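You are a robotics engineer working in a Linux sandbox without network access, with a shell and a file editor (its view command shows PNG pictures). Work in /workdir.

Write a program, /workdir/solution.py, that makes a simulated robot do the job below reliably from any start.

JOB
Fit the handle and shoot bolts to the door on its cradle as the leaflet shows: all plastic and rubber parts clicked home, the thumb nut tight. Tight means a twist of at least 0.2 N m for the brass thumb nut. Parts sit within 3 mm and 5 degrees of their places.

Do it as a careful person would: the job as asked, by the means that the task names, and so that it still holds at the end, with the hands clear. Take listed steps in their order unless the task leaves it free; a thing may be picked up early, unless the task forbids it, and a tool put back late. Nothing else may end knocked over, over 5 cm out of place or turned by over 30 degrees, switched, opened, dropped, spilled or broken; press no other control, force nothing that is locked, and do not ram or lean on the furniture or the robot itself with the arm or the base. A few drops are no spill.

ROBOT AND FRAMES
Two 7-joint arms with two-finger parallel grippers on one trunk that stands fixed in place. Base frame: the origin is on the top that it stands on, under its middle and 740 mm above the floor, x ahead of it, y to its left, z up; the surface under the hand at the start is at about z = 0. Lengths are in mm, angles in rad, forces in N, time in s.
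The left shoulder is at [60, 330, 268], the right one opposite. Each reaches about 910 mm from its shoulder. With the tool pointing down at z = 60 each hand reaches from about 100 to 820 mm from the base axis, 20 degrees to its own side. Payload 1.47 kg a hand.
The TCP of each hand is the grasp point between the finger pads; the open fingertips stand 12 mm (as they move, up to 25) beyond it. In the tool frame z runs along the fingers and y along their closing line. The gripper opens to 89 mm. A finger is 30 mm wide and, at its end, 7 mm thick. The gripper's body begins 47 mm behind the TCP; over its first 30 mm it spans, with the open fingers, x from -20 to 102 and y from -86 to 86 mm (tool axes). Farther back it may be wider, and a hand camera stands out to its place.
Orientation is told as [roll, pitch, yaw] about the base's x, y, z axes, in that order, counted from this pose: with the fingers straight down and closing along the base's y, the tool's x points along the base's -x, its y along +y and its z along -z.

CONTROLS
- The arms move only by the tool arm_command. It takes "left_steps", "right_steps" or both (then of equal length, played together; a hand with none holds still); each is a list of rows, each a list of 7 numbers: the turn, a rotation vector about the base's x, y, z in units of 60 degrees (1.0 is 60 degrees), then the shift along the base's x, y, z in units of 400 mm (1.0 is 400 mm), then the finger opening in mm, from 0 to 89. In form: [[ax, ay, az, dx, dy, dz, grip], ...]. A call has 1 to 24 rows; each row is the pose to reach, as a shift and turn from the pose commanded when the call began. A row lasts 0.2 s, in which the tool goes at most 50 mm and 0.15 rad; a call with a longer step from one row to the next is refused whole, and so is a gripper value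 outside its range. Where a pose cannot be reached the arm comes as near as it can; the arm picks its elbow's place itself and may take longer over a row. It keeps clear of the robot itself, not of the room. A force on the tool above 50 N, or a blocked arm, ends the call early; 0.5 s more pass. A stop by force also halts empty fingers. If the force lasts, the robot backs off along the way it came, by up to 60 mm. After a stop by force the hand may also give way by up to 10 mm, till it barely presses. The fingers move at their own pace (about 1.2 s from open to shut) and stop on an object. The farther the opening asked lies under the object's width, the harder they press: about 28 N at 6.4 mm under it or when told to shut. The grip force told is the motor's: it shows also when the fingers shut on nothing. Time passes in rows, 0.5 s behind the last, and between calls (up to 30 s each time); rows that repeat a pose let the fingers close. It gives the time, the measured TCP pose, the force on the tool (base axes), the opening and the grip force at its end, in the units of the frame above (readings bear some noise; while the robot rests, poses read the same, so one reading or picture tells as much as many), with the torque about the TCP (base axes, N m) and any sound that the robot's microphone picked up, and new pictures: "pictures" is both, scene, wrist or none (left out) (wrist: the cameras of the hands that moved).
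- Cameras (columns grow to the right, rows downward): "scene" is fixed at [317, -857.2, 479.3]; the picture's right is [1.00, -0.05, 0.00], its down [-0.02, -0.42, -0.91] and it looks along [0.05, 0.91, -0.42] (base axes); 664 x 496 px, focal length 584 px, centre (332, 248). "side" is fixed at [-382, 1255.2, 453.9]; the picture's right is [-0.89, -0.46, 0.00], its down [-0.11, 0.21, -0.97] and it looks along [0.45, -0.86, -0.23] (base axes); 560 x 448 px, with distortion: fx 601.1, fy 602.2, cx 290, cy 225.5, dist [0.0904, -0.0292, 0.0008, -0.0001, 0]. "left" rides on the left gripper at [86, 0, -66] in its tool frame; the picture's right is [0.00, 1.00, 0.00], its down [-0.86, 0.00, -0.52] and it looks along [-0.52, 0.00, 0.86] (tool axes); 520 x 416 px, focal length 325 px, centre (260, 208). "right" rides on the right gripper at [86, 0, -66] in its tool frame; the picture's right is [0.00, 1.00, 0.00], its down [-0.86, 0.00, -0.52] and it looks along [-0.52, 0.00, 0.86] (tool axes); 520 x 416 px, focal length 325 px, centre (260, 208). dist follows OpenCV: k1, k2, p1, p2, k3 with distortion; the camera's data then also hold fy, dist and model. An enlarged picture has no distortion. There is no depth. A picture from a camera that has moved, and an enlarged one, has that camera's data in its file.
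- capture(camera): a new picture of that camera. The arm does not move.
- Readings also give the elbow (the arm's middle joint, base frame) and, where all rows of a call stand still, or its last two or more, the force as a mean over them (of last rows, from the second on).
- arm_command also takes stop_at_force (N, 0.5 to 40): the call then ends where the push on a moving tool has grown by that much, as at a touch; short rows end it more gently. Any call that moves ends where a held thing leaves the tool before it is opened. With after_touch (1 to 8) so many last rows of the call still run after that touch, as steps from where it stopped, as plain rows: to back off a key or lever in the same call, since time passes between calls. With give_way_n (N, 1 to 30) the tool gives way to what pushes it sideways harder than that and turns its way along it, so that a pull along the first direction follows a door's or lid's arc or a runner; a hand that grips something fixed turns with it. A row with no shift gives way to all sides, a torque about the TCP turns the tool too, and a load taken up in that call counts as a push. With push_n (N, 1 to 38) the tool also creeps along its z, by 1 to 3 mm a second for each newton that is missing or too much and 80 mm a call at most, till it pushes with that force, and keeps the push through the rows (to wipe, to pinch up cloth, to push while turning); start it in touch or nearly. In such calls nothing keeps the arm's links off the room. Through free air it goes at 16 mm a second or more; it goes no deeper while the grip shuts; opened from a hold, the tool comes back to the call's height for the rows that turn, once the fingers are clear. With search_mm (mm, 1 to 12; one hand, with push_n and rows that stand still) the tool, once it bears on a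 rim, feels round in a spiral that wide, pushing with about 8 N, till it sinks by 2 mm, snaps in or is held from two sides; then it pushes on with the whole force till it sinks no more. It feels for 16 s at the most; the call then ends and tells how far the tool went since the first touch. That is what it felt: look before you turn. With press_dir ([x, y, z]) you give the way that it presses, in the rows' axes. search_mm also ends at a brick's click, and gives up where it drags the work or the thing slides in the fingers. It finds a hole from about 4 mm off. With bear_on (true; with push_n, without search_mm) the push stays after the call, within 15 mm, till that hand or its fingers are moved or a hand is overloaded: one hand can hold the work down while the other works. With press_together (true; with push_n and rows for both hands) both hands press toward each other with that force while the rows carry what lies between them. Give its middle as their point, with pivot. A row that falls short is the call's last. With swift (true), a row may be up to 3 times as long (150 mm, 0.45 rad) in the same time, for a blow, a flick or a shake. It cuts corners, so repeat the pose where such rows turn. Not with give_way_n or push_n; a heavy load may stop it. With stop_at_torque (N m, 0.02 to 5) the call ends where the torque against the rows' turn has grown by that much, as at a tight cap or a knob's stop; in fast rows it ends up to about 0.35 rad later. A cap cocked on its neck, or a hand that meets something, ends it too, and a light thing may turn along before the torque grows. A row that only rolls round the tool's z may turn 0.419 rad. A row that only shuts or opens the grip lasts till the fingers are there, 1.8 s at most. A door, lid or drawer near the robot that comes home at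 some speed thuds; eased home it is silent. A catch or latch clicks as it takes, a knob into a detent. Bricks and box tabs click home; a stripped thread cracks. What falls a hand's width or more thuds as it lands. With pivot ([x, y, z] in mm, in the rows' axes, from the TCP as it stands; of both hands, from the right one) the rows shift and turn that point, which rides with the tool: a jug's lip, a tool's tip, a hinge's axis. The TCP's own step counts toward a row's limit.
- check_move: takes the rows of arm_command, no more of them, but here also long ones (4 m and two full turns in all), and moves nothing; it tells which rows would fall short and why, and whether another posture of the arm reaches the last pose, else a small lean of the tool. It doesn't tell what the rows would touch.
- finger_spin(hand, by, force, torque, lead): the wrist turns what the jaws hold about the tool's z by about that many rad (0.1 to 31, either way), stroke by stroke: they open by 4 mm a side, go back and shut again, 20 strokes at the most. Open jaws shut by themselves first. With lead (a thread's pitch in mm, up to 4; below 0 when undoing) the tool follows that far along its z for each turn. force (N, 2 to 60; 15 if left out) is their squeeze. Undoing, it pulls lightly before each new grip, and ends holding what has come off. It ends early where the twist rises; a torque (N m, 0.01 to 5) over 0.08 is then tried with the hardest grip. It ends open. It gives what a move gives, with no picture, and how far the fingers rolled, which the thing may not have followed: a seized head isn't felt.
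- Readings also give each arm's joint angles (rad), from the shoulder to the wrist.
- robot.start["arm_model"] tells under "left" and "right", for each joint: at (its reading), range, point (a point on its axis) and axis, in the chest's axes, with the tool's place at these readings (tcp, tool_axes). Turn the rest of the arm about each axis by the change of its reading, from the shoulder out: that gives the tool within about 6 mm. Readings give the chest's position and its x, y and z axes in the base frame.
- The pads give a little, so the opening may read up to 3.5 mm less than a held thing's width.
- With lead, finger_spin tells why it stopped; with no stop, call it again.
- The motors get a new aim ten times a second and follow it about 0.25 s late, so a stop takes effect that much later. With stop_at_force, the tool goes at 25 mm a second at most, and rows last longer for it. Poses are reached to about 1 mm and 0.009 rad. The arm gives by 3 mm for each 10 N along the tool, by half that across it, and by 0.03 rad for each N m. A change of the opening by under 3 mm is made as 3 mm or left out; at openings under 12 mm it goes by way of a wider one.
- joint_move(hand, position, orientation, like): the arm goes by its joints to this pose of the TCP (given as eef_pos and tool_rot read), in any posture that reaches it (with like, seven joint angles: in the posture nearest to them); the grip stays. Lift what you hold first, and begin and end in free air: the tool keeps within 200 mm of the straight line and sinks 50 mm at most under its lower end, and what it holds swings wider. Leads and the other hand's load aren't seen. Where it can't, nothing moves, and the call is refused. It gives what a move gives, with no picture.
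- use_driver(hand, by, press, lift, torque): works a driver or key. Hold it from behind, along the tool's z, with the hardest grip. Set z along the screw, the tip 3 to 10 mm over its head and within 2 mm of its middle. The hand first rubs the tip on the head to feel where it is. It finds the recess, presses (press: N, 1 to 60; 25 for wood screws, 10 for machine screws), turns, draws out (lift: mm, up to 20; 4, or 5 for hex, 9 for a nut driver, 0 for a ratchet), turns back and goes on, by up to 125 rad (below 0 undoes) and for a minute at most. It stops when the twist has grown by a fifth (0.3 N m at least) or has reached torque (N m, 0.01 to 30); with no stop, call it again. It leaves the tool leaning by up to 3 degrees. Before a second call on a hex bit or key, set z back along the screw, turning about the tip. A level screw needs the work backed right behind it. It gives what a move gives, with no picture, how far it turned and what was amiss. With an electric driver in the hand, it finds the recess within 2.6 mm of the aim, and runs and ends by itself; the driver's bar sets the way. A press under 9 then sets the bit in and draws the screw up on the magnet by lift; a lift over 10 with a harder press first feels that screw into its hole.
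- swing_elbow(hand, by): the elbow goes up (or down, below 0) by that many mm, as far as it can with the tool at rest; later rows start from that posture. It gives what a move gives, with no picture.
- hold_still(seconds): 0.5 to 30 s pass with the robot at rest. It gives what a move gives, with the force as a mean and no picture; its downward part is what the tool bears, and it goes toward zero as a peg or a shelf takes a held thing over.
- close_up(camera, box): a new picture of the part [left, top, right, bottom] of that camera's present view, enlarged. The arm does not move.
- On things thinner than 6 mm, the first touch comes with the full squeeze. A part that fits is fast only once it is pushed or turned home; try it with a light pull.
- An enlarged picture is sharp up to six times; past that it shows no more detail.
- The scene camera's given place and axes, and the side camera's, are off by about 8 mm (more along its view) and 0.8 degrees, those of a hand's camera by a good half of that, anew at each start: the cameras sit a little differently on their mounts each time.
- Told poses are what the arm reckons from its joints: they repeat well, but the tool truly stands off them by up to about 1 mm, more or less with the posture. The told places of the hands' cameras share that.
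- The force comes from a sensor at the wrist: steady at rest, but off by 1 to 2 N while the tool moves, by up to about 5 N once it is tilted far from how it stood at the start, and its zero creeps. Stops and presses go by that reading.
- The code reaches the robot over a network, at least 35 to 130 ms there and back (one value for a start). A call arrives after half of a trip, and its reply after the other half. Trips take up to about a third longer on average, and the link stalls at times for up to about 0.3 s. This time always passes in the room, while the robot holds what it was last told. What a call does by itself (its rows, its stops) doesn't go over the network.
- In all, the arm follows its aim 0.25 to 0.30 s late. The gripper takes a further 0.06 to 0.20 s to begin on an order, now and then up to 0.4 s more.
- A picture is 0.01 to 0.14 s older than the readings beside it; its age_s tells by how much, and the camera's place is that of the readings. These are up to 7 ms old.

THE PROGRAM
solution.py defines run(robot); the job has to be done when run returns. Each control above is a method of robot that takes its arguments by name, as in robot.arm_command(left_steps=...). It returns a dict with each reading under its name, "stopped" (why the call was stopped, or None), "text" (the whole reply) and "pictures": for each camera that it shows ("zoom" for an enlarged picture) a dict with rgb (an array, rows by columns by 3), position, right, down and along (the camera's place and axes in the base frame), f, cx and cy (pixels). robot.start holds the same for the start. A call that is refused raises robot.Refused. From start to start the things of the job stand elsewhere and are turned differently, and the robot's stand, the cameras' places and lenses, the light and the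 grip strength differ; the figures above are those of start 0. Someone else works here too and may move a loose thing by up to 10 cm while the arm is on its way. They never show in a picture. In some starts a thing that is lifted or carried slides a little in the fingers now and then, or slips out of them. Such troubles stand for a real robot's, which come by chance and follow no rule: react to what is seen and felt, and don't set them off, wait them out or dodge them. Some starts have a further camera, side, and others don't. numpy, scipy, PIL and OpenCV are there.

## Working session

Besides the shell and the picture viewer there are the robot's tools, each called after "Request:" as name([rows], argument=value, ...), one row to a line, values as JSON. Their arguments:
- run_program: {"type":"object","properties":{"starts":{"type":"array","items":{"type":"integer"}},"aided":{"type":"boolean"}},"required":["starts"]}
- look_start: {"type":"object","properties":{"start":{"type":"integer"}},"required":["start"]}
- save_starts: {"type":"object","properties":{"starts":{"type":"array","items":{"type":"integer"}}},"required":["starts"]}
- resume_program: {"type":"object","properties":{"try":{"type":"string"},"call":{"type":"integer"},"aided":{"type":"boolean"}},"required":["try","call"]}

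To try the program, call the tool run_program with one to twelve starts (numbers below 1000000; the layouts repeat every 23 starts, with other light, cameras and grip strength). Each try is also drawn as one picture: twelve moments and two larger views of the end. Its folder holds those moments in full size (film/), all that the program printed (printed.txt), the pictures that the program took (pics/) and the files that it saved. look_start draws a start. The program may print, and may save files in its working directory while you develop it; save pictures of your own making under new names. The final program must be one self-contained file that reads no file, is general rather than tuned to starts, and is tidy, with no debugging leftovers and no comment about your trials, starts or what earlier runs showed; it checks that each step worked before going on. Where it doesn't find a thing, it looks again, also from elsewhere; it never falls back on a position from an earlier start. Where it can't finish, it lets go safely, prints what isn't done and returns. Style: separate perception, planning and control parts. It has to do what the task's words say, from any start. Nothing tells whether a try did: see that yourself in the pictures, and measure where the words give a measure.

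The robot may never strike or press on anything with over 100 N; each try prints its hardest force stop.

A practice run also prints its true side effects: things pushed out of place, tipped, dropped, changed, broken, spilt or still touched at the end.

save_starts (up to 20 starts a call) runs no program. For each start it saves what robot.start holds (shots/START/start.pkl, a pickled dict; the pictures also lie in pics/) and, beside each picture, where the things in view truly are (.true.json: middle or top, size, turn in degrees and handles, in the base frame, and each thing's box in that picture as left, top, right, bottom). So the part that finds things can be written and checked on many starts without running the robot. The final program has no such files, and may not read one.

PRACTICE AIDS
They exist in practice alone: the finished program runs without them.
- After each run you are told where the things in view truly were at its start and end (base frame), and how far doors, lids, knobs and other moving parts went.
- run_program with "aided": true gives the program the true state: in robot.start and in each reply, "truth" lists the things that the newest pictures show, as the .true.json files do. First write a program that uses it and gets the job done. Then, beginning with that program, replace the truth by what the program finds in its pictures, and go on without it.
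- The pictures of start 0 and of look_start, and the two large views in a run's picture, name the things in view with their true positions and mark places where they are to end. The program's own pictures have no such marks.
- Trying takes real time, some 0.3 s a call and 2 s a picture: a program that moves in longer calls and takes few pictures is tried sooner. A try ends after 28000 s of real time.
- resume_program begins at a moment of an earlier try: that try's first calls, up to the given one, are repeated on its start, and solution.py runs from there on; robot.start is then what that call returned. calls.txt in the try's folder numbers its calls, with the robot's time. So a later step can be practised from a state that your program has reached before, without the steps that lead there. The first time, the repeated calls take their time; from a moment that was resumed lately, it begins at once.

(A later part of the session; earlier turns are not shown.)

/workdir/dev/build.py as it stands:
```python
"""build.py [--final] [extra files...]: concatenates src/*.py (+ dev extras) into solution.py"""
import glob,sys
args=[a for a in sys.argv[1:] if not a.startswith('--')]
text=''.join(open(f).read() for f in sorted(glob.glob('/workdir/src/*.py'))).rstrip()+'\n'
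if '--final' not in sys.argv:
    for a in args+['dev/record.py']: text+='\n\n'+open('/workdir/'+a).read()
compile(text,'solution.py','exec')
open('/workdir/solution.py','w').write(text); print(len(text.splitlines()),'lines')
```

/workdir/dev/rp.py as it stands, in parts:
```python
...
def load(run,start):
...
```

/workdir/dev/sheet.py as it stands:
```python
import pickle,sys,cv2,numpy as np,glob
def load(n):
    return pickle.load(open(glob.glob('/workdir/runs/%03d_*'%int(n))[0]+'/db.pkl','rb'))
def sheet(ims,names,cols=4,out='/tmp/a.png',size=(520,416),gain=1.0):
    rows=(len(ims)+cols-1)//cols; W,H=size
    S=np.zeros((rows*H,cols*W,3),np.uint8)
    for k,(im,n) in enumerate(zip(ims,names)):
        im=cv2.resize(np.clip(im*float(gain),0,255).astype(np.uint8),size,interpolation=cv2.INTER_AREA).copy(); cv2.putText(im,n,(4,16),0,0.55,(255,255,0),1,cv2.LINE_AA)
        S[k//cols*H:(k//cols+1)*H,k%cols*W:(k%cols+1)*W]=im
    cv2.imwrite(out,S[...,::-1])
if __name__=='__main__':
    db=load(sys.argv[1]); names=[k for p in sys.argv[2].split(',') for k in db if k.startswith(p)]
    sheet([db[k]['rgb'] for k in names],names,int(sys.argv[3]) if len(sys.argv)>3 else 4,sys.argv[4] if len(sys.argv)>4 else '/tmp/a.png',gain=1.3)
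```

```bash
cd /workdir && cat src/45_planner.py
```

```text
class Relief:
    """The height of the things over a stretch of the bench, with the things swollen by three margins."""

    def __init__(self, solids, low, high, cell, margins):
        self.low, self.cell = np.array(low, float), cell
        heights = np.zeros(np.ceil((high - self.low) / cell).astype(int), np.float32)
        for planes, corners in solids.bodies:
            first = np.maximum((corners.min(axis=0)[:2] - margins[0] - self.low) // cell, 0).astype(int)
            last = np.minimum((corners.max(axis=0)[:2] + margins[0] - self.low) // cell + 2, heights.shape).astype(int)
            if np.all(last > first):
                x, y = np.mgrid[first[0]:last[0], first[1]:last[1]] * cell + self.low[:, None, None]
                patch = heights[first[0]:last[0], first[1]:last[1]]
                np.maximum(patch, body_top(planes, x, y, margins[0]), out=patch)
        sizes = [2 * round((margin - margins[0]) / cell) + 1 for margin in margins]
        self.heights = np.dstack([cv2.dilate(heights, cv2.getStructuringElement(cv2.MORPH_ELLIPSE, (size, size)))
                                  for size in sizes])

    def room(self, points):
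        """For each row of points, how far the lowest stays above the things, at each margin."""
        points = points.astype(np.float32)
        rows, columns = ((points[..., k] - np.float32(self.low[k])) / np.float32(self.cell) for k in (0, 1))
        heights = cv2.remap(self.heights, columns, rows, cv2.INTER_NEAREST)
        return np.stack([(points[..., 2] - heights[..., k]).min(axis=1) for k in range(3)], axis=1)

    def room_at(self, tools, probes):
        """The same for probe points that ride with each of some tool poses."""
        probes = np.c_[probes, np.ones(len(probes))].T.astype(np.float32)
        batches = np.array_split(np.asarray(tools, np.float32)[:, :3], len(tools) // 300 + 1)
        return np.vstack([self.room((batch.reshape(-1, 4) @ probes).reshape(len(batch), 3, -1).swapaxes(1, 2))
                          for batch in batches])


@functools.lru_cache(None)
def probes_of(gap, sweep):
    """Probe points on the fingers, and on the rest of the hand."""
    boxes = finger_boxes(gap, sweep)
    return box_probes(boxes[:8], 3.4), box_probes(boxes[8:] + HAND_BOXES, 15.0)


Holds = namedtuple("Holds", "poses widths costs leaders")
Holds.__doc__ = "Tool poses in a part's frame; leaders names for each a hold that is turned the same way."
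Berth = namedtuple("Berth", "pose release care anchor perch", defaults=[0.0])
Berth.__doc__ = """A place for a part: how far above it the fingers may let go, the cost of a leaning tool,
the thing with the hole or pin that takes the part, if any, and how high the part rests till it is made fast."""
Options = namedtuple("Options", "keys tools parts joints costs")
Options.__doc__ = "The holds that work at a berth; a key numbers the hand and the hold."
Grip = namedtuple("Grip", "hand tool part width opening room berth")
Grip.__doc__ = "Poses of the tool and of the part, the part's width, the opening and the room under the fingers."


HEADROOM = 55.0  # how far above its work a hand comes and goes
TILTS = np.radians([a + b for a in range(0, 360, 90) for b in (0, 10, 18, 25, 35, 45, 55, 65, 72, 80)])


@functools.lru_cache(None)
def holds_of(kind):
    """All the ways in which the pads can cover enough of a pinch of this kind of part."""
    body = np.vstack([kind.shape.points, kind.shape.solids.corners])
    offsets = np.array([(across, 0, depth) for across in range(-12, 13, 2) for depth in range(-4, 9)])
    poses, widths, costs, leaders = [], [], [], []
    for pinch in kind.pinches:
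        side, tip, endwise = np.cross(pinch.up, pinch.axis), fingertip(pinch.width), pinch.axis is Z
        face = np.array([a * pinch.half_length * side + b * pinch.half_height * pinch.up
                         for a in np.linspace(-1, 1, 9) for b in np.linspace(-1, 1, 13)])
        tilts = [0.0] if endwise and not kind.folds else TILTS
        for tilt, flip in itertools.product(tilts, (1, -1) if kind.folds == 1 or endwise else (1,)):
            z = -np.cos(tilt) * pinch.up - np.sin(tilt) * side
            R = np.c_[np.cross(flip * pinch.axis, z), flip * pinch.axis, z]
            pads, rest = (points @ R - offsets[:, None] for points in (face, body - pinch.middle))
            # the pads end a little short of the fingertips
            cover = (np.abs(pads[..., 0]) < 14.5) * np.clip(-pads[..., 2] / 2.5 - 0.3, 0, 1)
            share = cover.mean(axis=1) * (cover.max(axis=1) > 0.85)
            in_way = (np.abs(rest[..., 1]) > pinch.width / 2 + 0.3) & (np.abs(rest[..., 0]) < 17) & (rest[..., 2] < 1)
            enough = 0.7 if endwise else 0.1 if pinch.half_height < 1.5 else 0.2
            good = np.flatnonzero((share > enough) & ~(in_way | (rest[..., 2] < -55)).any(axis=1))
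            if len(good):
                leaders += [len(poses) + len(good) // 2] * len(good)
            for k in good:
                poses.append(pose(R, pinch.middle + R @ (offsets[k] - tip * Z)))
                hidden = max(-inverse(poses[-1])[0, 3] - 25, 0)  # the seat should lie on the camera's side
                widths.append(pinch.width)
                costs.append(4 * (1 - share[k]) ** 2 + 0.04 * abs(offsets[k, 0]) + 0.04 * abs(offsets[k, 2] - 4)
                             + 0.3 * hidden + pinch.cost)
    return Holds(*map(np.array, (poses, widths, costs, leaders)))


def tool_down(position, yaw, pitch=0.0):
    return pose(turn(yaw * Z) @ turn(pitch * Y) @ TOOL_DOWN, position)


class Planner:
    """Plans for the bench as it is known now, leaving out the things that are being worked on."""

    REGRIP = 4.0  # the cost of setting a part down on its way

    def __init__(self, bench, hands, without=(), failed=()):
        self.bench, self.hands, self.failed = bench, hands, failed
        self.solids = bench.solids(without)
        self.coarse = Relief(self.solids + TRUNK_PLATE, (-200, -1300), (950, 1300), 4.0, (6, 12, 22))
        self._fine = {}

    def fine(self, point):
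        key = tuple(np.round(point[:2] / 20))
        if key not in self._fine:
            self._fine[key] = Relief(self.solids, 20 * np.array(key) - 90, 20 * np.array(key) + 90, 0.5, (0.7, 2, 4.5))
        return self._fine[key]

    def postures(self, hand, tools):
        """Joint angles for tool poses, with a cost that is infinite where the arm can't go or rise from."""
        joints, room = hand.kinematics.solve(tools)
        spare, rows = hand.kinematics.spare(joints), room > 0
        if rows.any():
            raised, room_above = hand.kinematics.solve(at(z=HEADROOM) @ tools[rows])
            room[rows] = np.minimum(room[rows], room_above + 0.02)
            spare[rows] = np.minimum(spare[rows], hand.kinematics.spare(raised))
        clear = self.coarse.room(hand.kinematics.forearm(joints))[:, 0] > 0
        cost = 8 * np.maximum(0.3 - room, 0) + np.maximum(70 - spare, 0) ** 2 / 1000 + 0.5 * hand.parked
        for failed_hand, tool in self.failed:
            alike = (np.linalg.norm(tools[:, :3, 3] - tool[:3, 3], axis=1) < 70) & (failed_hand is hand)
            cost += 5.0 * (alike & ((tools[:, :3, :3] * tool[:3, :3]).sum(axis=(1, 2)) > 2.75))
        return joints, np.where((room > 0.04) & clear & (spare > 0), cost, np.inf)

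    def crowding(self, tools, width, sweep):
        """The cost of how near the hand comes to other things at each pose; infinite where it would touch."""
        fingers, body = probes_of(width, sweep)
        room = self.fine(np.median(tools[:, :3, 3], axis=0)).room_at(tools, fingers)
        costs = 1.2 * np.maximum(1.5 - room[:, 0], 0) + (room[:, 1:] < 0.3) @ (2.0, 0.7)
        costs[room[:, 0] < 0.3] = np.inf
        free = np.isfinite(costs)
        if free.any():
            room = self.coarse.room_at(tools[free], body)
            costs[free] += np.where(room[:, 0] > 3, (room[:, 1:] < (6, 12)) @ (1.5, 0.4), np.inf)
        return costs

    def options(self, kind, holds, berth, placing):
        """The holds that work for picking a part from a berth, or for placing it there."""
        parts = np.array([berth.pose @ face @ twin for face in kind.faces for twin in kind.twins])
        parts[:, 2, 3] += placing * berth.release
        leaders, group = np.unique(holds.leaders, return_inverse=True)
        led = parts[:, None] @ holds.poses[leaders]
        lean, slope = np.arccos(np.clip(-led[..., 2, 2], -1, 1)), np.abs(led[..., 2, 1])
        usable = (lean < 1.16) & (slope < (0.15 if placing else 0.6))
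        joints, reach = np.zeros((2, *usable.shape, 7)), np.full((2, *usable.shape), np.inf)
        for side, hand in enumerate(self.hands if usable.any() else ()):
            joints[side][usable], reach[side][usable] = self.postures(hand, led[usable])
        reach += (berth.care if placing else 1.5) * lean ** 2 + 6 * slope + 0.5 * np.maximum(-led[..., 2, 0], 0)
        reach += 0.3 * berth.release * (placing and berth.anchor is None)
        variant, hold = np.nonzero(np.isfinite(reach).any(axis=0)[:, group])
        tools, costs = parts[variant] @ holds.poses[hold], np.zeros(len(hold))
        for width in np.unique(holds.widths[hold]):
            rows = holds.widths[hold] == width
            costs[rows] = self.crowding(tools[rows], width, 5 if placing else 7)
        costs = costs + reach[:, variant, group[hold]]
        side, row = np.nonzero(np.isfinite(costs))
        return Options(side * len(holds.poses) + hold[row], tools[row], parts[variant[row]],
                       joints[side, variant[row], group[hold[row]]], costs[side, row])

    def _grip(self, holds, options, row, berth, sweeps):
        side, hold = divmod(options.keys[row], len(holds.poses))
        tool, width = options.tools[row], holds.widths[hold]
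        rooms = [self.fine(tool[:3, 3]).room_at([tool], probes_of(width, sweep)[0])[0] for sweep in sweeps]
        sweep = max([s for s, room in zip(sweeps, rooms) if room[1] > 0.3], default=sweeps[0])
        return Grip(self.hands[side], tool, options.parts[row], width, width + sweep, rooms[0][0], berth)

    def route(self, part, goals, stops=()):
        """The first pick and placement on the cheapest way of a part to one of the goals, by way of any stops.

        Gives its cost too, which is infinite where there is no way.
        """
        kind, holds, here = part.kind, holds_of(part.kind), Berth(part.pose, 0, 0, None)
        styles = np.tile(holds.costs, 2)

        def cheapest(options):
            costs = np.full(len(styles), np.inf)
            np.minimum.at(costs, options.keys, options.costs)
            return costs

        pick = self.options(kind, holds, here, False)
        if not len(pick.keys):
            return np.inf, None, None
        berths = [*goals, *stops]
        places = [self.options(kind, holds, berth, True) for berth in berths]
        arrivals = np.array([cheapest(place) for place in places])
        departures = [cheapest(self.options(kind, holds, stop, False)) + styles + self.REGRIP for stop in stops]
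        onward = np.r_[np.zeros(len(goals)), np.full(len(stops), np.inf)]
        for _ in range(3):
            remainder = (arrivals + onward[:, None]).min(axis=0)
            onward[len(goals):] = [(departure + remainder).min() for departure in departures]
        totals = arrivals + onward[:, None] + cheapest(pick) + styles
        best = (np.inf, None, None, None)
        for index, key in zip(*np.unravel_index(np.argsort(totals, axis=None)[:200], totals.shape)):
            if totals[index, key] >= best[0]:
                break
            place, hand = places[index], self.hands[key // len(holds.poses)]
            first, second = np.flatnonzero(pick.keys == key), np.flatnonzero(place.keys == key)
            travel = (np.abs(pick.joints[first] - hand.joints).max(axis=1)[:, None]
                      + np.abs(pick.joints[first, None] - place.joints[second]).max(axis=2))
            costs = pick.costs[first, None] + place.costs[second] + 0.15 * travel + onward[index] + styles[key]
            a, b = np.unravel_index(costs.argmin(), costs.shape)
            best = min(best, (costs[a, b], index, first[a], second[b]), key=lambda choice: choice[0])
        cost, index, first, second = best
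        if index is None:
            return np.inf, None, None
        return (cost, self._grip(holds, pick, first, here, (7, 11, 16)),
                self._grip(holds, places[index], second, berths[index], (5, 9)))

    def journey(self, part, seats=()):
        """The route to the first of some seats, with as few stops tried as will do; without seats, to a free spot.

        At a stop the part stands on the board, or lies in its usual way, as it does now, or on its side.
        """
        if not seats:
            route = self.route(part, self.spots(part))
            return route if route[0] < 12 else self.route(part, self.spots(part) + self.spots(part, part.pose))
        goals, stops = seats[:1], seats[1:] + self.stands(part.kind)
        route = self.route(part, goals, stops)
        for limit, rest in zip((17, 28, 45), (None, part.pose, *part.kind.rests[1:2])):
            if route[0] > limit:
                stops = stops + self.spots(part, rest)
                route = self.route(part, goals, stops)
        return route

    def placement(self, hand, kind, held, width, berths):
        """The best way to place a part as the hand now holds it, or None."""
        holds = Holds(np.array([inverse(held)]), np.array([width]), np.zeros(1), np.zeros(1, int))
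        choices = []
        for berth in berths:
            options = self.options(kind, holds, berth, True)
            costs = options.costs + 0.3 * np.abs(options.joints - hand.joints).max(axis=1, initial=0)
            choices += [(costs[row], options, row, berth) for row in np.flatnonzero(options.keys == hand.side)]
        if not choices:
            return None
        return self._grip(holds, *min(choices, key=lambda choice: choice[0])[1:], (5, 9))

    def stands(self, kind):
        """The free places on the kit board where a part can stand upright."""
        places = {GUIDE: GUIDE_STANDS, BUFFER: BUFFER_STANDS}.get(kind, []) if self.bench.board else []
        poses = [self.bench.board.pose @ at(x, y, BOARD_TOP) for x, y in places]
        free = [T for T in poses if self.coarse.room_at([T], kind.shape.points * (1, 1, 0))[0, 1] > -1]
        return [Berth(T, 4.0, 2.0, self.bench.board) for T in free]

    def spots(self, part, rest=None, releases=(1.0, 6.0)):
        """Berths on free stretches of the bench, near a part and where both arms reach.

        The part lies there in its usual way, or tilted as in a given pose.
        """
        kind, near = part.kind, part.middle
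        rest = kind.rests[0] if rest is None else kind.grounded(rest[:3, :3])
        heights = self.coarse.heights[..., 0]
        rows, columns = np.mgrid[:heights.shape[0]:3, :heights.shape[1]:3].reshape(2, -1)
        points = np.c_[self.coarse.low + self.coarse.cell * np.c_[rows, columns], heights[rows, columns]]
        offsets = points[:, 1] - self.bench.cradle.pose[1, 3]
        inside = (points[:, 0] > 110) & (points[:, 0] < 620) & (offsets > -510) & (offsets < 400)
        free = np.full(len(points), -kind.radius)
        for level in (0, BOARD_TOP):
            bare = (np.abs(heights - level) < 0.5).astype(np.uint8)
            free += cv2.distanceTransform(bare, cv2.DIST_L2, 5)[rows, columns] * self.coarse.cell
        points, free = points[inside & (free > 12)], free[inside & (free > 12)]
        if not len(points):
            return []
        reaches = np.array([np.linalg.norm((points - hand.kinematics.shoulder)[:, :2], axis=1) for hand in self.hands])
        strain = np.maximum(np.abs(reaches - 430) - 130, 0) / 25
        costs = np.maximum(70 - free, 0) / 8 + 2 * (points[:, 2] > 0) + np.linalg.norm(points - near, axis=1) / 300
        chosen = {int(np.argmin(costs + share)) for share in (strain.min(axis=0), strain.max(axis=0))}
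        return [Berth(shifted(T, points[k]), release, 1.5, None)
                for k in chosen for release in releases for T in kind.spun(rest, PI / 3)]

    def placement_aside(self, hand, part, held, width):
        """The same on a free stretch of the bench: lying in its usual way if it can, else as it is held."""
        for rest in (None, tool_down((0, 0, 0), 0) @ held, hand.pose @ held):
            grip = self.placement(hand, part.kind, held, width, self.spots(part, rest, (1, 5, 10, 18)))
            if grip:
                return grip
        return None

    def _pushers(self, part, frame):
        """Poses of shut fingers just behind a part that is to go along a frame's x, and their costs."""
        corners = apply(inverse(frame) @ part.pose, part.shape.solids.corners)
        (rear, _, low), high = corners.min(axis=0), corners[:, 2].max()
        tools, costs = [], []
        for yaw, pitch, roll in itertools.product(range(4), (0, 0.35, -0.35, 0.7, -0.7), np.arange(-3, 4) * 0.22):
            R = turn(roll * X) @ turn(pitch * Y) @ turn(yaw * PI / 2 * Z) @ TOOL_DOWN
            fingers = probes_of(0.0, 0.0)[0] @ R.T
            for z in (low + 2, (low + high) / 2 - 1):
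                rise = z - fingers[:, 2].min()
                tips = fingers[fingers[:, 2] + rise < max(high, z + 1)]
                for aside in (0, -4, 4):
                    tools.append(frame @ pose(R, (rear - 3 - tips[:, 0].max(), aside - tips[:, 1].mean(), rise)))
                    costs.append(3 * pitch ** 2 + 4 * roll ** 2 + 0.2 * abs(aside) + (yaw % 2 == 0) + 0.2 * (z - low))
        return np.array(tools), np.array(costs)

    def _pushes(self, part):
        """The free pushes of a part: each with its shift, the fingers' first poses and their costs."""
        middle, corners = part.middle, apply(part.pose, part.shape.solids.corners)
        span = part.kind.radius + 190
        around, crowded = (Relief(solids, middle[:2] - span, middle[:2] + span, 1.0, (0.7, 2, 4.5))
                           for solids in (self.solids, self.solids + part.solids))
        core = np.c_[middle[:2] + 0.6 * (corners - middle)[:, :2], np.full(len(corners), corners[:, 2].min())]
        fingers, body = probes_of(0.0, 0.0)
        for heading in np.arange(24) * PI / 12:
            frame = at(*middle[:2], 0, heading)
            tools, costs = self._pushers(part, frame)
            for length in range(0, 131, 10):
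                shift = length * frame[:3, 0]
                room = (around if length else crowded).room_at(pose(position=shift) @ tools, fingers)
                clear = (room[:, 0] > 0.3) & (self.coarse.room_at(pose(position=shift) @ tools, body)[:, 0] > 3)
                tools, costs = tools[clear], (costs + 0.3 * (room[:, 1] < 0.3))[clear]
                if not len(tools) or abs(around.room(core[None] + shift)[0, 0]) > 2.5:
                    break
                if length in (20, 40, 60, 90, 130):
                    yield shift, tools, costs

    def shove(self, part):
        """The best hand, first pose and shift for pushing a part with shut fingers to where it can be taken."""
        corners, pushes, choices = apply(part.pose, part.shape.solids.corners), [], []
        for shift, tools, costs in self._pushes(part):
            gap = min(self.solids.clearance(corners + shift + 3 * Z).min(), 45)
            costs = costs + 0.05 * np.linalg.norm(shift) - 0.1 * gap + 0.1 * max(110 - (part.middle + shift)[0], 0)
            rows = np.argsort(costs)[:120]
            pushes.append((shift, tools[rows], costs[rows]))
        for shift, tools, costs in sorted(pushes, key=lambda push: push[2][0]):
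            totals = np.array([costs + sum(self.postures(hand, pose(position=end) @ tools)[1] for end in (0, shift))
                               for hand in self.hands])
            side, row = np.unravel_index(totals.argmin(), totals.shape)
            if np.isfinite(totals[side, row]):
                there = Berth(shifted(part.pose, shift), 0, 0, None)
                picks = self.options(part.kind, holds_of(part.kind), there, False)
                cost = totals[side, row] + picks.costs.min(initial=20) - np.log1p(len(picks.keys))
                choices.append((cost, self.hands[side], tools[row], shift))
            if len(choices) >= 12 and min(choice[0] for choice in choices) < 3 or len(choices) >= 40:
                break
        return min(choices, key=lambda choice: choice[0])[1:] if choices else None

    def touch(self, point, gap, sweep, leans):
        """The best hand and pose for bringing the fingertips, at a gap, down on a point; or None."""
        tools, costs = [], []
        for yaw, lean in itertools.product(np.arange(24) * PI / 12, leans):
            for across in [12 * np.sign(lean)] if lean else (0, -4, 4) if len(leans) > 1 else (0,):
                tools.append(tool_down(point, yaw, lean) @ at(across, 0, -fingertip(gap)))
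                costs.append(30 * lean ** 2 + 0.1 * abs(across))
        tools = np.array(tools)
        return self._best(self.hands, tools, costs + self.crowding(tools, gap, sweep))

    def _best(self, hands, tools, costs):
        choices = []
        for hand in hands:
            joints, reach = self.postures(hand, tools)
            totals = costs + reach + 0.3 * np.abs(joints - hand.joints).max(axis=1)
            choices.append((totals.min(), hand, tools[totals.argmin()]))
        cost, hand, tool = min(choices, key=lambda choice: choice[0])
        return (hand, tool) if np.isfinite(cost) else None

    def viewpoint(self, hands, point, reach, pitch, radius=0.0, unlike=(), heading=None):
        """The best hand and pose for seeing a point from so far off, from another side than some views."""
        targets = point + radius * np.array([X, -X, Y, -Y, 0 * Z]) + 3 * Z
        others = (self.solids + TRUNK_PLATE).near(point, reach)
        tools, costs = [], []
        for yaw, lean, scale in itertools.product(np.arange(24) * PI / 12, (0.55, 0.25, -0.05, -0.35), (1, 1.3)):
            camera = tool_down((0, 0, 0), yaw, lean) @ hands[0].mount
            eye = point - scale * reach * camera[:3, 2]
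            tools.append(tool_down(eye - camera[:3, 3], yaw, lean))
            alike = sum(max(0.6 - angle(eye - point, view.eye - point), 0) for view in unlike)
            hidden = others.hide(targets, eye).mean() if radius else 0
            astray = 0 if heading is None else abs(wrap(yaw - heading))
            costs.append(3 * abs(lean - pitch) + 5 * (scale - 1) + 12 * alike + 6 * hidden + 1.2 * astray)
        tools = np.array(tools)
        room = self.coarse.room_at(tools, self._outline(89.0))[:, 2]
        return self._best(hands, tools, np.where(room > 25, costs, np.inf))

    def parking(self, hand):
        """A pose out of the other arm's way."""
        place = (170, 2.5 * hand.kinematics.shoulder[1], 330)
        tools = np.array([tool_down(place, yaw) for yaw in np.arange(24) * PI / 12])
        return self._best([hand], tools, 0.0)[1]

    @staticmethod
    def _outline(gap):
        return box_probes(finger_boxes(gap) + HAND_BOXES, 25.0)

    def way(self, hand, target, load=None):
        """A free way to a pose: straight moves out, joint angles across, and straight moves in."""
        probes = np.vstack([self._outline(hand.gap)] + ([] if load is None else [load]))
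        tight = hand.kinematics.spare([hand.joints, hand.kinematics.solve(target)[0][0]]).min(initial=0) - 3

        def gates(T):
            """Poses to swing from or to: their cost, the corner on the way, the pose, its joints and the room."""
            outward = (T[:3, 3] - hand.kinematics.shoulder) * (1, 1, 0)
            easier = unit(outward) * np.clip(400 - np.linalg.norm(outward), -180, 120)
            legs = [[shifted(T, lift * Z + share * step) for share in np.linspace(0, 1, 8)]
                    for lift in (0, 30, 65, 110, 170, 250) for step in (0 * X, 110 * X, easier)]
            legs += [[shifted(T, share * (easier + lift * Z)) for share in np.linspace(0, 1, 8)] for lift in (70, 150)]
            joints, reach = hand.kinematics.solve([leg[k] for leg in legs for k in (0, -1)])
            reach[hand.kinematics.spare(joints) < tight] = -1
            rooms = [self.coarse.room_at(leg, probes)[:, 0].min() + 10 if distance(leg[0], leg[-1]) else np.inf
                     for leg in legs]
            return [(distance(T, leg[0]) + 1.5 * distance(leg[0], leg[-1]), leg[0], leg[-1], q, room)
                    for leg, q, r, room in zip(legs, joints[1::2], np.minimum(reach[::2], reach[1::2]), rooms)
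                    if r > 0 or distance(T, leg[-1]) < 1]

        choices = []
        outs = [gate if gate[0] else (*gate[:3], hand.joints, gate[4]) for gate in gates(hand.pose)]
        for out, into in sorted(itertools.product(outs, gates(target)), key=lambda pair: pair[0][0] + pair[1][0]):
            joints = np.linspace(out[3], into[3], int(np.abs(into[3] - out[3]).max() / 0.06) + 2)
            swing = self.coarse.room_at(hand.kinematics.chain(joints)[0], probes)[:, 1:].mean(axis=1).min()
            least = min(out[4], into[4], swing, self.coarse.room(hand.kinematics.forearm(joints))[:, 0].min() + 18,
                        hand.kinematics.spare(joints).min() - tight + 15)
            choices.append((least, (out[1:3], joints, (into[2], into[1], target))))
            if least >= 18:
                break
        least, way = max(choices, key=lambda choice: choice[0])
        return way if least > 10 else None

    def door_grips(self, door, seat):
        """Tool poses in the door's frame for carrying it by opposite places of its wall, one for each hand."""
        places = [((x, 179.15), 0.0, abs(x) / 30) for x in (0, -25, 25)]
        places += [((x, y), PI / 2, 1.0) for x in (-64.15, 64.15) for y in (140, 120)]
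        choices = []
        for (x, y), yaw, cost in places:
            grips = {}
            for hand, side in zip(self.hands, (1, -1)):
                turns = list(itertools.product((0, PI), np.radians(range(-30, 31, 10))))
                holds = np.array([tool_down((side * x, side * y, 5 + 14 * abs(np.sin(lean))), yaw + flip, lean)
                                  @ at(z=-fingertip(2)) for flip, lean in turns])
                costs = 6 * np.square(turns)[:, 1] + sum(self.crowding(T @ holds, 2.0, 16) for T in (door, seat))
                (first, a), (second, b), (_, c) = (self.postures(hand, T @ holds)
                                                   for T in (door, seat, shifted(door, 110 * Z)))
                costs += a + b + c + np.where(np.abs(first - second).max(axis=1) < 2.5, 0, np.inf)
                grips[hand], cost = holds[costs.argmin()], cost + costs.min()
            choices.append((cost, grips))
        cost, grips = min(choices, key=lambda choice: choice[0])
        return grips if np.isfinite(cost) else None
```

```bash
cd /workdir && cat > dev/resume.py <<'EOF'
# serves the first calls of an earlier try from its log, then goes on with the live robot
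import pickle as _pk2, json as _js
class _Hybrid:
    def __init__(s,live):
        cfg=_js.load(open('/workdir/dev/resume.json')); s.live=live; s.Refused=live.Refused; s.n=0; s.log=[]
        with open('/workdir/runs/%s/log.pkl'%cfg['try'],'rb') as f:
            while len(s.log)<=cfg['call']: s.log.append(_pk2.load(f))
        s.start=s.un(s.log[0][2])
    def un(s,r): return dict(r,pictures={k:dict(p,rgb=cv2.imdecode(p['rgb'],1)) for k,p in r['pictures'].items()})
    def __getattr__(s,name):
        def call(**kw):
            s.n+=1
            if s.n>=len(s.log): return getattr(s.live,name)(**kw)
            n,k,r=s.log[s.n]
            if n!=name: raise RuntimeError('call %d: %s but log has %s'%(s.n,name,n))
            if name=='joint_move' and np.abs(np.subtract(k['position'],kw['position'])).max()>3: print('DIVERGES',s.n,k['position'],kw['position'])
            if isinstance(r,str): raise s.Refused(r)
            return s.un(r)
        return call
_run0=run
def run(robot): _run0(_Hybrid(robot))
EOF
echo '{"try":"031_start9","call":511}' > dev/resume.json
cat > /tmp/t.py <<'EOF'
import sys,time; sys.path.insert(0,'/workdir/dev')
import lib
ns=lib.__dict__
exec(open('/workdir/dev/resume.py').read(),ns)
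class L:
    class Refused(Exception): pass
    def __getattr__(s,n):
        def f(**k): print('LIVE',n,time.process_time()); sys.exit()
        return f
ns['run'](L())
EOF
time python /tmp/t.py
```

```text
done: look at the bench
done: put the handle into its nest
done: lay the door on the cradle
done: click the bush home
done: put the crank on the spindle
done: put the shoot bolts on their pins
done: click the clips home
there is no free way for the left hand
done: click the bolt guides home
done: put the washer on
the right arm was stopped: stopped (right hand): the held thing left the tool; the commanded pose is now the measured one
LIVE close_up 167.905511728
real	1m49.894s
user	2m47.229s
sys	0m0.762s
```

```bash
cd /workdir && python dev/build.py dev/trace.py dev/resume.py
```

```text
2690 lines
```

Request:
resume_program(try="031_start9", call=511)

```text
start 9: the program ran to its end; ended at 1286 s after 184 calls; force stops 0; side effects: none; picture: runs/032_start9/film.png
truly, at the start (base frame, mm): door handle middle [448.0, 216.0, 43.0], turned -102.0 degrees; loft door panel middle [451.0, -93.0, 13.0], turned -87.0 degrees; bolt crank middle [109.0, 185.0, 8.0], turned 111.0 degrees; shoot bolt middle [298.0, 219.0, 19.0], turned -7.0 degrees; shoot bolt middle [293.0, 173.0, 19.0], turned -7.0 degrees; spindle washer middle [358.0, -329.0, 23.0], turned -93.0 degrees; spindle bush middle [201.0, -545.0, 7.0], turned -77.0 degrees; push-on clip middle [130.0, -116.0, 6.0], turned 93.0 degrees; door buffer middle [317.0, -525.0, 8.0], turned 67.0 degrees; push-on clip middle [267.0, -390.0, 20.0], turned 84.0 degrees; door buffer middle [383.0, -570.0, 8.0], turned 65.0 degrees; bolt guide middle [542.0, -478.0, 7.0], turned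 -100.0 degrees; bolt guide middle [597.0, -307.0, 7.0], turned 46.0 degrees; bolt guide middle [151.0, -235.0, 7.0], turned -43.0 degrees; bolt guide middle [510.0, -345.0, 7.0], turned -138.0 degrees; brass thumb nut middle [476.0, -478.0, 7.0], turned -2.0 degrees
truly, at the end (base frame, mm): door handle middle [260.0, -106.0, 55.0], turned -90.0 degrees; loft door panel middle [279.0, -75.0, 65.0], turned -90.0 degrees; bolt crank middle [260.0, -75.0, 74.0], turned 89.0 degrees; shoot bolt middle [240.0, 20.0, 72.0], turned 90.0 degrees; shoot bolt middle [281.0, -169.0, 72.0], turned -90.0 degrees; spindle washer middle [260.0, -75.0, 83.0], turned -78.0 degrees; spindle bush middle [260.0, -75.0, 59.0], turned -4.0 degrees; push-on clip middle [240.0, -75.0, 80.0], turned 67.0 degrees; door buffer middle [322.0, -225.0, 69.0], turned -53.0 degrees; push-on clip middle [280.0, -75.0, 80.0], turned -21.0 degrees; door buffer middle [321.0, 75.0, 69.0], turned -130.0 degrees; bolt guide middle [240.0, 65.0, 73.0], turned 90.0 degrees; bolt guide middle [280.0, -145.0, 73.0], turned 90.0 degrees; bolt guide middle [281.0, -215.0, 73.0], turned 90.0 degrees; bolt guide middle [240.0, -5.0, 73.0], turned 89.0 degrees; brass thumb nut middle [260.0, -75.0, 91.0], turned 13.0 degrees

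END calls 184 sim 1286.0 real 581 cpu 154
```

```bash
cd /workdir && grep -n "held thing left" runs/032_start9/out.txt | tail -3; tail -260 runs/032_start9/out.txt | grep -v "^#" | cut -c1-260 | head -120
```

```text
448:the right arm was stopped: stopped (right hand): the held thing left the tool; the commanded pose is now the measured one
== seat_under thumb nut@[483.2 -334.6 12.4 y0.7 t90.3] B[258.8 -73.0 85.0 y-0.0 t0.0]
  < journey (4.91 Grip(r [483.5 -357.9 26.0 y90.7 t114.7] w25/41 room2.0 hold[-0.0, 2.9, 0.0] -> [483.2 -334.6 12.4 y0.7 t90.3]) Grip(r [245.6 -76.6 114.8 y-165.0 t155.0] w25/34 room6.8 hold[-0.0, 2.9, 0.0] -> [258.8 -73.0 91.5 y105.0 t0.0])) 0.5s
== pick thumb nut@[483.2 -334.6 12.4 y0.7 t90.3] Grip(r [483.5 -357.9 26.0 y90.7 t114.7] w25/41 room2.0 hold[-0.0, 2.9, 0.0] -> [483.2 -334.6 12.4 y0.7 t90.3])
  > fit [483.2 -334.6 12.4 y0.7 t90.3] = Fit([483.4 -331.7 12.4 y0.6 t89.7] s0.78 n179) f187_fit share (0.98) misfit 3.1
  < pick True 0.1s
== place Grip(r [245.6 -76.6 114.8 y-165.0 t155.0] w25/34 room6.8 hold[-0.0, 2.9, 0.0] -> [258.8 -73.0 91.5 y105.0 t0.0]) (B[258.8 -73.0 85.0 y-0.0 t0.0])
  > pose_in_hand [259.5 -72.6 122.0 y105.2 t0.1] = Fit([259.9 -71.1 124.2 y105.2 t0.9] s0.76 n150) f188_pose_in_hand share (0.89) misfit 2.9
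  < placement Grip(r [243.6 -74.3 112.9 y180.0 t154.0] w25/34 room10.1 hold[-1.3, 4.0, -1.7] -> [258.8 -73.0 91.5 y90.0 t0.0]) 0.1s
  > pose_in_hand [259.0 -72.6 122.0 y89.9 t0.2] = Fit([258.9 -72.8 121.8 y89.9 t0.3] s0.80 n150) f189_pose_in_hand share (0.89) misfit 0.4
  > fit [262.5 -74.3 66.0 y179.9 t0.1] = Fit([262.5 -74.4 66.1 y-179.7 t0.2] s0.65 n114) f190_fit share (0.85) misfit 0.3
  seat shift [ 3.65 -1.32  0.  ]
== lower right [247.3 -75.4 113.1 y180.0 t153.9] Grip(r [243.6 -74.3 112.9 y180.0 t154.0] w25/34 room10.1 hold[-1.3, 4.0, -1.7] -> [258.8 -73.0 91.5 y90.0 t0.0])
  < lower True 0.0s
  > fit [262.5 -74.3 91.0 y90.0 t0.0] = Fit([262.1 -74.4 91.2 y90.0 t0.3] s0.85 n177) f191_fit share (0.96) misfit 0.5
== seat_under thumb nut@[262.1 -74.4 91.2 y90.0 t0.3] B[258.8 -73.0 85.0 y-0.0 t0.0]
  > fit [262.4 -74.4 66.0 y179.9 t0.1] = Fit([262.5 -74.4 66.0 y-179.8 t0.1] s0.71 n107) f192_fit share (0.86) misfit 0.2
  seat shift [ 3.62 -1.36  0.  ]
  < seat_under [262.4 -74.4 85.0 y-0.0 t0.0] 0.2s
== tighten thumb nut@[262.1 -74.4 91.2 y90.0 t0.3] B[262.4 -74.4 85.0 y-0.0 t0.0]
  < touch (right [262.1 -74.4 120.8 y120.0 t180.0]) 0.0s
== try_twist right
  < try_twist 0.27 0.0s
  > fit [260.1 -74.0 66.0 y179.9 t0.1] = Fit([260.1 -74.0 66.0 y179.3 t0.1] s0.72 n195) f193_fit share (0.92) misfit 0.3
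  seat shift [ 1.26 -1.01  0.  ]
  > fit [263.7 -75.4 85.0 y-0.0 t0.0] = Fit([263.6 -75.5 90.1 y-0.0 t0.1] s0.43 n175) f194_fit share (0.57) misfit 5.1
the thumb nut resists 0.27 N m, 5.1 mm above its seat
  < tighten False 0.5s
== inspect thumb nut@[263.6 -75.5 90.1 y-0.0 t0.1]
  > pose_from_one [263.6 -75.5 90.1 y-0.0 t0.1] = Fit([260.5 -74.3 85.0 y-0.0 t0.1] s0.81 n170) f195_pose_from_one share (0.91) misfit 6.2
  < inspect True 0.5s
== seat_under thumb nut@[260.5 -74.3 85.0 y-0.0 t0.1] B[258.8 -73.0 85.0 y-0.0 t0.0]
  > fit [260.4 -74.5 66.0 y179.9 t0.1] = Fit([260.4 -74.5 66.0 y179.2 t0.1] s0.78 n139) f196_fit share (0.90) misfit 0.3
  seat shift [ 1.57 -1.44  0.  ]
  < seat_under [260.4 -74.5 85.0 y-0.0 t0.0] 0.3s
== tighten thumb nut@[260.5 -74.3 85.0 y-0.0 t0.1] B[260.4 -74.5 85.0 y-0.0 t0.0]
  < touch (right [260.5 -74.3 114.6 y-0.0 t180.0]) 0.0s
== try_twist right
  < try_twist 0.31 0.0s
  > fit [259.8 -74.4 66.0 y179.9 t0.1] = Fit([259.8 -74.4 66.0 y179.4 t0.1] s0.69 n180) f197_fit share (0.72) misfit 0.3
  seat shift [ 0.96 -1.39  0.  ]
  > fit [261.3 -75.8 85.0 y-0.0 t0.0] = Fit([261.3 -75.8 87.3 y-0.0 t0.0] s0.26 n176) f198_fit share (0.52) misfit 2.2
the thumb nut resists 0.31 N m, 2.2 mm above its seat
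  < tighten True 0.5s
done: tighten the thumb nut
== fit_parts buffer (B[320.2 -224.3 64.0 y-0.0 t0.0] B[320.4 75.7 64.0 y-0.0 t0.0]) <bound method _wrapm.<locals>.g of <<run_path>.Fitter object at 0x7fd222bb9fd0>>
== inspect buffer@[318.0 -520.0 7.8 y156.8 t90.0]
  > pose_from_one [318.0 -520.0 7.8 y156.8 t90.0] = Fit([319.6 -519.1 7.9 y156.5 t90.0] s0.91 n230) f199_pose_from_one share (1.00) misfit 1.9
  < inspect True 0.3s
== seat_under buffer@[319.6 -519.1 7.9 y156.5 t90.0] B[320.2 -224.3 64.0 y-0.0 t0.0]
  < journey (15.41 Grip(r [315.2 -529.4 29.2 y-113.5 t170.0] w16/32 room1.7 hold[0.0, 3.9, 6.8] -> [319.6 -519.1 7.9 y156.5 t90.0]) Grip(r [436.0 -69.7 30.2 y90.0 t170.0] w16/25 room2.7 hold[0.0, 3.9, 6.8] -> [436.0 -81.0 8.9 y-0.0 t90.0])) 8.3s
== pick buffer@[319.6 -519.1 7.9 y156.5 t90.0] Grip(r [315.2 -529.4 29.2 y-113.5 t170.0] w16/32 room1.7 hold[0.0, 3.9, 6.8] -> [319.6 -519.1 7.9 y156.5 t90.0])
  > fit [319.6 -519.1 7.9 y156.5 t90.0] = Fit([319.7 -518.2 7.9 y156.5 t89.9] s0.89 n231) f200_fit share (1.00) misfit 1.0
  < pick True 0.1s
== place Grip(r [436.0 -69.7 30.2 y90.0 t170.0] w16/25 room2.7 hold[0.0, 3.9, 6.8] -> [436.0 -81.0 8.9 y-0.0 t90.0]) (B[320.2 -224.3 64.0 y-0.0 t0.0] B[320.4 75.7 64.0 y-0.0 t0.0] B[234.3 -375.8 14.0 y-3.0 t0.0] B[231.4 -429.7 14.0 y-3.0 t0.0])
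  > pose_in_hand [436.0 -81.2 33.2 y0.3 t89.9] = Fit([435.9 -81.0 33.0 y0.3 t89.8] s0.81 n113) f201_pose_in_hand share (1.00) misfit 0.3
== lower right [436.1 -70.0 30.1 y90.0 t169.9] Grip(r [436.0 -69.7 30.2 y90.0 t170.0] w16/25 room2.7 hold[0.0, 3.9, 6.8] -> [436.0 -81.0 8.9 y-0.0 t90.0])
  < lower True 0.0s
  > fit [436.0 -81.0 7.9 y-0.0 t90.0] = Fit([437.7 -80.0 8.0 y0.1 t89.8] s0.88 n231) f202_fit share (1.00) misfit 2.0
== seat_under buffer@[437.7 -80.0 8.0 y0.1 t89.8] B[320.2 -224.3 64.0 y-0.0 t0.0]
  < journey (11.21 Grip(r [437.6 -53.5 25.7 y-89.9 t115.2] w16/32 room1.6 hold[0.0, 6.8, 3.2] -> [437.7 -80.0 8.0 y-179.9 t89.8]) Grip(r [226.0 -446.5 44.5 y-108.0 t155.0] w16/25 room1.7 hold[0.0, 6.8, 3.2] -> [231.4 -429.7 18.0 y162.0 t0.0])) 2.1s
== pick buffer@[437.7 -80.0 8.0 y0.1 t89.8] Grip(r [437.6 -53.5 25.7 y-89.9 t115.2] w16/32 room1.6 hold[0.0, 6.8, 3.2] -> [437.7 -80.0 8.0 y-179.9 t89.8])
  > fit [437.7 -80.0 8.0 y-179.9 t89.8] = Fit([437.5 -79.2 8.0 y-179.8 t89.9] s0.93 n222) f203_fit share (1.00) misfit 0.8
  < pick True 0.1s
== place Grip(r [226.0 -446.5 44.5 y-108.0 t155.0] w16/25 room1.7 hold[0.0, 6.8, 3.2] -> [231.4 -429.7 18.0 y162.0 t0.0]) (B[320.2 -224.3 64.0 y-0.0 t0.0] B[320.4 75.7 64.0 y-0.0 t0.0] B[234.3 -375.8 14.0 y-3.0 t0.0] B[231.4 -429.7 14.0 y-3.0 t0.0])
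  > pose_in_hand [231.5 -429.0 44.5 y161.8 t0.3] = Fit([231.8 -428.9 45.1 y161.8 t0.6] s0.68 n127) f204_pose_in_hand share (0.55) misfit 0.7
  > fit [265.7 -375.7 0.0 y-3.0 t0.0] = Fit([265.8 -375.7 0.1 y-3.1 t0.0] s0.84 n112) f205_fit
  seat shift [1.46 1.63 0.  ]
== lower right [227.1 -445.6 43.6 y-108.2 t155.0] Grip(r [226.0 -446.5 44.5 y-108.0 t155.0] w16/25 room1.7 hold[0.0, 6.8, 3.2] -> [231.4 -429.7 18.0 y162.0 t0.0])
  < lower True 0.0s
  > fit [232.9 -428.1 14.0 y162.0 t0.0] = Fit([233.1 -427.8 14.1 y162.0 t0.1] s0.94 n215) f206_fit share (1.00) misfit 0.4
== seat_under buffer@[233.1 -427.8 14.1 y162.0 t0.1] B[320.2 -224.3 64.0 y-0.0 t0.0]
  < journey (2.38 Grip(r [234.6 -428.8 43.3 y-33.0 t170.1] w16/32 room1.7 hold[-0.0, -2.7, 3.9] -> [233.1 -427.8 14.1 y-123.0 t0.1]) Grip(r [322.0 -224.3 95.7 y-0.0 t170.0] w16/21 room4.7 hold[-0.0, -2.7, 3.9] -> [320.2 -224.3 66.5 y-90.0 t0.0])) 2.0s
== pick buffer@[233.1 -427.8 14.1 y162.0 t0.1] Grip(r [234.6 -428.8 43.3 y-33.0 t170.1] w16/32 room1.7 hold[-0.0, -2.7, 3.9] -> [233.1 -427.8 14.1 y-123.0 t0.1])
  > fit [233.1 -427.8 14.1 y-123.0 t0.1] = Fit([231.8 -428.8 14.1 y-123.0 t0.2] s0.91 n219) f207_fit share (1.00) misfit 1.7
  < pick True 0.1s
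== place Grip(r [322.0 -224.3 95.7 y-0.0 t170.0] w16/21 room4.7 hold[-0.0, -2.7, 3.9] -> [320.2 -224.3 66.5 y-90.0 t0.0]) (B[320.2 -224.3 64.0 y-0.0 t0.0] B[320.4 75.7 64.0 y-0.0 t0.0] B[234.3 -375.8 14.0 y-3.0 t0.0] B[231.4 -429.7 14.0 y-3.0 t0.0])
  > pose_in_hand [320.1 -224.2 95.0 y-89.7 t0.2] = Fit([320.1 -223.9 95.1 y-89.7 t0.1] s0.62 n124) f208_pose_in_hand share (1.00) misfit 0.3
  > fit [274.5 -74.3 52.0 y-0.0 t0.0] = Fit([274.5 -74.2 52.1 y-0.0 t0.0] s0.71 n92) f209_fit
  seat shift [ 0.17 -0.01  0.  ]
== lower right [321.9 -224.5 94.9 y-0.1 t169.9] Grip(r [322.0 -224.3 95.7 y-0.0 t170.0] w16/21 room4.7 hold[-0.0, -2.7, 3.9] -> [320.2 -224.3 66.5 y-90.0 t0.0])
  < lower True 0.0s
  > fit [320.4 -224.3 65.7 y-90.0 t0.0] = Fit([321.0 -223.9 65.6 y-90.0 t0.1] s0.89 n218) f210_fit share (0.85) misfit 0.7
== seat_under buffer@[321.0 -223.9 65.6 y-90.0 t0.1] B[320.2 -224.3 64.0 y-0.0 t0.0]
  > fit [274.7 -74.3 52.0 y-0.0 t0.0] = Fit([274.6 -74.3 52.0 y-0.0 t0.0] s0.82 n68) f211_fit
  seat shift [ 0.32 -0.01  0.  ]
  < seat_under [320.6 -224.3 64.0 y-0.0 t0.0] 0.2s
== press buffer@[321.0 -223.9 65.6 y-90.0 t0.1] B[320.6 -224.3 64.0 y-0.0 t0.0]
  < touch (right [320.6 -224.3 106.0 y-0.0 t180.0]) 0.0s
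  < press True 0.1s
== inspect buffer@[384.0 -564.2 7.8 y154.8 t90.0]
  > pose_from_one [384.0 -564.2 7.8 y154.8 t90.0] = Fit([385.5 -564.4 7.9 y154.9 t90.0] s0.89 n220) f212_pose_from_one share (1.00) misfit 1.6
  < inspect True 0.3s
== seat_under buffer@[385.5 -564.4 7.9 y154.9 t90.0] B[320.4 75.7 64.0 y-0.0 t0.0]
  < journey (10.20 Grip(r [383.2 -569.4 29.5 y-115.1 t180.0] w16/32 room3.8 hold[0.0, 4.0, 5.5] -> [385.5 -564.4 7.9 y154.9 t90.0]) Grip(r [436.0 -75.5 30.5 y90.0 t180.0] w16/25 room4.9 hold[0.0, 4.0, 5.5] -> [436.0 -81.0 8.9 y-0.0 t90.0])) 7.0s
== pick buffer@[385.5 -564.4 7.9 y154.9 t90.0] Grip(r [383.2 -569.4 29.5 y-115.1 t180.0] w16/32 room3.8 hold[0.0, 4.0, 5.5] -> [385.5 -564.4 7.9 y154.9 t90.0])
  > fit [385.5 -564.4 7.9 y154.9 t90.0] = Fit([385.9 -563.8 7.9 y155.0 t89.9] s0.91 n230) f213_fit share (1.00) misfit 0.7
  < pick True 0.1s
== place Grip(r [436.0 -75.5 30.5 y90.0 t180.0] w16/25 room4.9 hold[0.0, 4.0, 5.5] -> [436.0 -81.0 8.9 y-0.0 t90.0]) (B[320.4 75.7 64.0 y-0.0 t0.0] B[234.3 -375.8 14.0 y-3.0 t0.0] B[231.4 -429.7 14.0 y-3.0 t0.0])
  > pose_in_hand [436.7 -81.6 33.8 y-0.0 t90.1] = Fit([436.5 -81.2 33.4 y-0.0 t90.1] s0.86 n128) f214_pose_in_hand share (1.00) misfit 0.7
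== lower right [436.2 -75.6 30.5 y90.0 t180.0] Grip(r [436.0 -75.5 30.5 y90.0 t180.0] w16/25 room4.9 hold[0.0, 4.0, 5.5] -> [436.0 -81.0 8.9 y-0.0 t90.0])
  < lower True 0.0s
  > fit [436.0 -81.0 7.9 y-0.0 t90.0] = Fit([435.6 -81.0 7.9 y-0.3 t90.0] s0.04 n230) f215_fit share (0.03) misfit 0.4
== inspect buffer@[436.0 -81.0 7.9 y-0.0 t90.0]
  > pose_from_one [436.0 -81.0 7.9 y-0.0 t90.0] = Fit([442.4 -79.3 7.8 y-0.1 t89.8] s0.91 n227) f216_pose_from_one share (1.00) misfit 6.7
  < inspect True 0.3s
== seat_under buffer@[442.4 -79.3 7.8 y-0.1 t89.8] B[320.4 75.7 64.0 y-0.0 t0.0]
  < journey (6.56 Grip(r [442.4 -55.5 26.6 y-90.1 t115.2] w16/32 room2.4 hold[0.0, 7.8, 0.6] -> [442.4 -79.3 7.8 y179.9 t89.8]) Grip(r [302.4 70.9 90.4 y-165.0 t155.0] w16/25 room3.1 hold[0.0, 7.8, 0.6] -> [320.4 75.7 66.5 y105.0 t0.0])) 1.3s
== pick buffer@[442.4 -79.3 7.8 y-0.1 t89.8] Grip(r [442.4 -55.5 26.6 y-90.1 t115.2] w16/32 room2.4 hold[0.0, 7.8, 0.6] -> [442.4 -79.3 7.8 y179.9 t89.8])
  > fit [442.4 -79.3 7.8 y179.9 t89.8] = Fit([442.3 -79.3 7.8 y179.8 t90.0] s0.93 n219) f217_fit share (1.00) misfit 0.1
  < pick True 0.1s
== place Grip(r [302.4 70.9 90.4 y-165.0 t155.0] w16/25 room3.1 hold[0.0, 7.8, 0.6] -> [320.4 75.7 66.5 y105.0 t0.0]) (B[320.4 75.7 64.0 y-0.0 t0.0] B[234.3 -375.8 14.0 y-3.0 t0.0] B[231.4 -429.7 14.0 y-3.0 t0.0])
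  > pose_in_hand [319.1 76.5 95.4 y105.0 t0.2] = Fit([319.2 76.8 95.9 y105.0 t0.2] s0.69 n130) f218_pose_in_hand share (1.00) misfit 0.6
  > fit [276.8 -73.8 52.0 y-0.0 t0.0] = Fit([276.8 -73.7 52.2 y-0.1 t0.0] s0.82 n81) f219_fit
  seat shift [2.5  0.47 0.  ]
== lower right [305.3 71.1 90.0 y-165.0 t155.0] Grip(r [302.4 70.9 90.4 y-165.0 t155.0] w16/25 room3.1 hold[0.0, 7.8, 0.6] -> [320.4 75.7 66.5 y105.0 t0.0])
  < lower True 0.0s
  > fit [322.9 76.2 65.7 y105.0 t0.0] = Fit([322.8 76.1 65.8 y105.0 t0.1] s0.87 n216) f220_fit share (0.83) misfit 0.1
== seat_under buffer@[322.8 76.1 65.8 y105.0 t0.1] B[320.4 75.7 64.0 y-0.0 t0.0]
  > fit [276.8 -73.8 52.0 y-0.0 t0.0] = Fit([276.8 -73.8 52.2 y-0.0 t0.0] s0.82 n52) f221_fit
  seat shift [2.5  0.51 0.  ]
```

```bash
cd /workdir && grep -n "def seat_as_seen" -A22 src/35_bench.py src/30_fit.py | cut -c1-170; cat dev/ed.py; grep -h "thumb nut resists" runs/03[01]*/out.txt
```

```text
src/35_bench.py:167:def seat_as_seen(seat, anchor, views, others):
src/35_bench.py-168-    """A seat, shifted to where the views show the thing that it belongs to."""
src/35_bench.py-169-    def shift(found):
src/35_bench.py-170-        return (found.pose @ inverse(anchor.pose) @ seat - seat)[:3, 3] * (1, 1, 0)
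src/35_bench.py-171-
src/35_bench.py-172-    slack = (0.002, 0.002, 0.01 if anchor.kind is None else 0.03, 1.5, 1.5, 0.3)
src/35_bench.py-173-    fits = [fit(anchor.shape, shifted(anchor.pose, aside), views, slack, (2, 1, 0.4), others)
src/35_bench.py-174-            for aside in grid((0, 0, 0), 2.4, 2.4, 2.4)]
src/35_bench.py-175-    found = max(fits, key=lambda f: f.score * f.seen / (f.seen + 25) / (1 + (np.linalg.norm(shift(f)) / 5) ** 2))
src/35_bench.py-176-    trusted = found.score > 0.3 and found.seen > 20 and np.linalg.norm(shift(found)) < 6
src/35_bench.py-177-    return shifted(seat, shift(found)) if trusted else seat
src/35_bench.py-178-
src/35_bench.py-179-
src/35_bench.py-180-class Thing:
src/35_bench.py-181-    """A shape at a pose. A part has a kind, and is loose till it is fitted."""
src/35_bench.py-182-
src/35_bench.py-183-    def __init__(self, shape, T, kind=None, score=1.0):
src/35_bench.py-184-        self.shape, self.pose, self.kind, self.score = shape, T, kind, score
src/35_bench.py-185-        self.loose = kind is not None
src/35_bench.py-186-        self.views = []  # close views that show the part where it is now
src/35_bench.py-187-        self.failures = 0
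src/35_bench.py-188-
src/35_bench.py-189-    @property
def sub(f,a,b):
    import glob
    f=glob.glob('/workdir/src/%s*'%f)[0] if f[0].isdigit() else '/workdir/'+f
    s=open(f).read(); assert s.count(a)==1,(f,a[:80],s.count(a)); open(f,'w').write(s.replace(a,b))
def between(f,a,b,new):
    import glob
    f=glob.glob('/workdir/src/%s*'%f)[0]
    s=open(f).read(); assert s.count(a)==1,(f,a,s.count(a)); i=s.index(a); j=s.index(b,i) if b else len(s); open(f,'w').write(s[:i]+new+s[j:])
the thumb nut resists 0.28 N m, -0.6 mm above its seat
the thumb nut resists 0.29 N m, -0.3 mm above its seat
the thumb nut resists 0.30 N m, 0.9 mm above its seat
the thumb nut resists 0.29 N m, 0.3 mm above its seat
the thumb nut resists 0.28 N m, 1.1 mm above its seat
the thumb nut resists 0.29 N m, 0.6 mm above its seat
the thumb nut resists 0.30 N m, 0.4 mm above its seat
the thumb nut resists 0.35 N m, 3.9 mm above its seat
the thumb nut resists 0.29 N m, 1.4 mm above its seat
the thumb nut resists 0.29 N m, -0.9 mm above its seat
the thumb nut resists 0.29 N m, 2.2 mm above its seat
```

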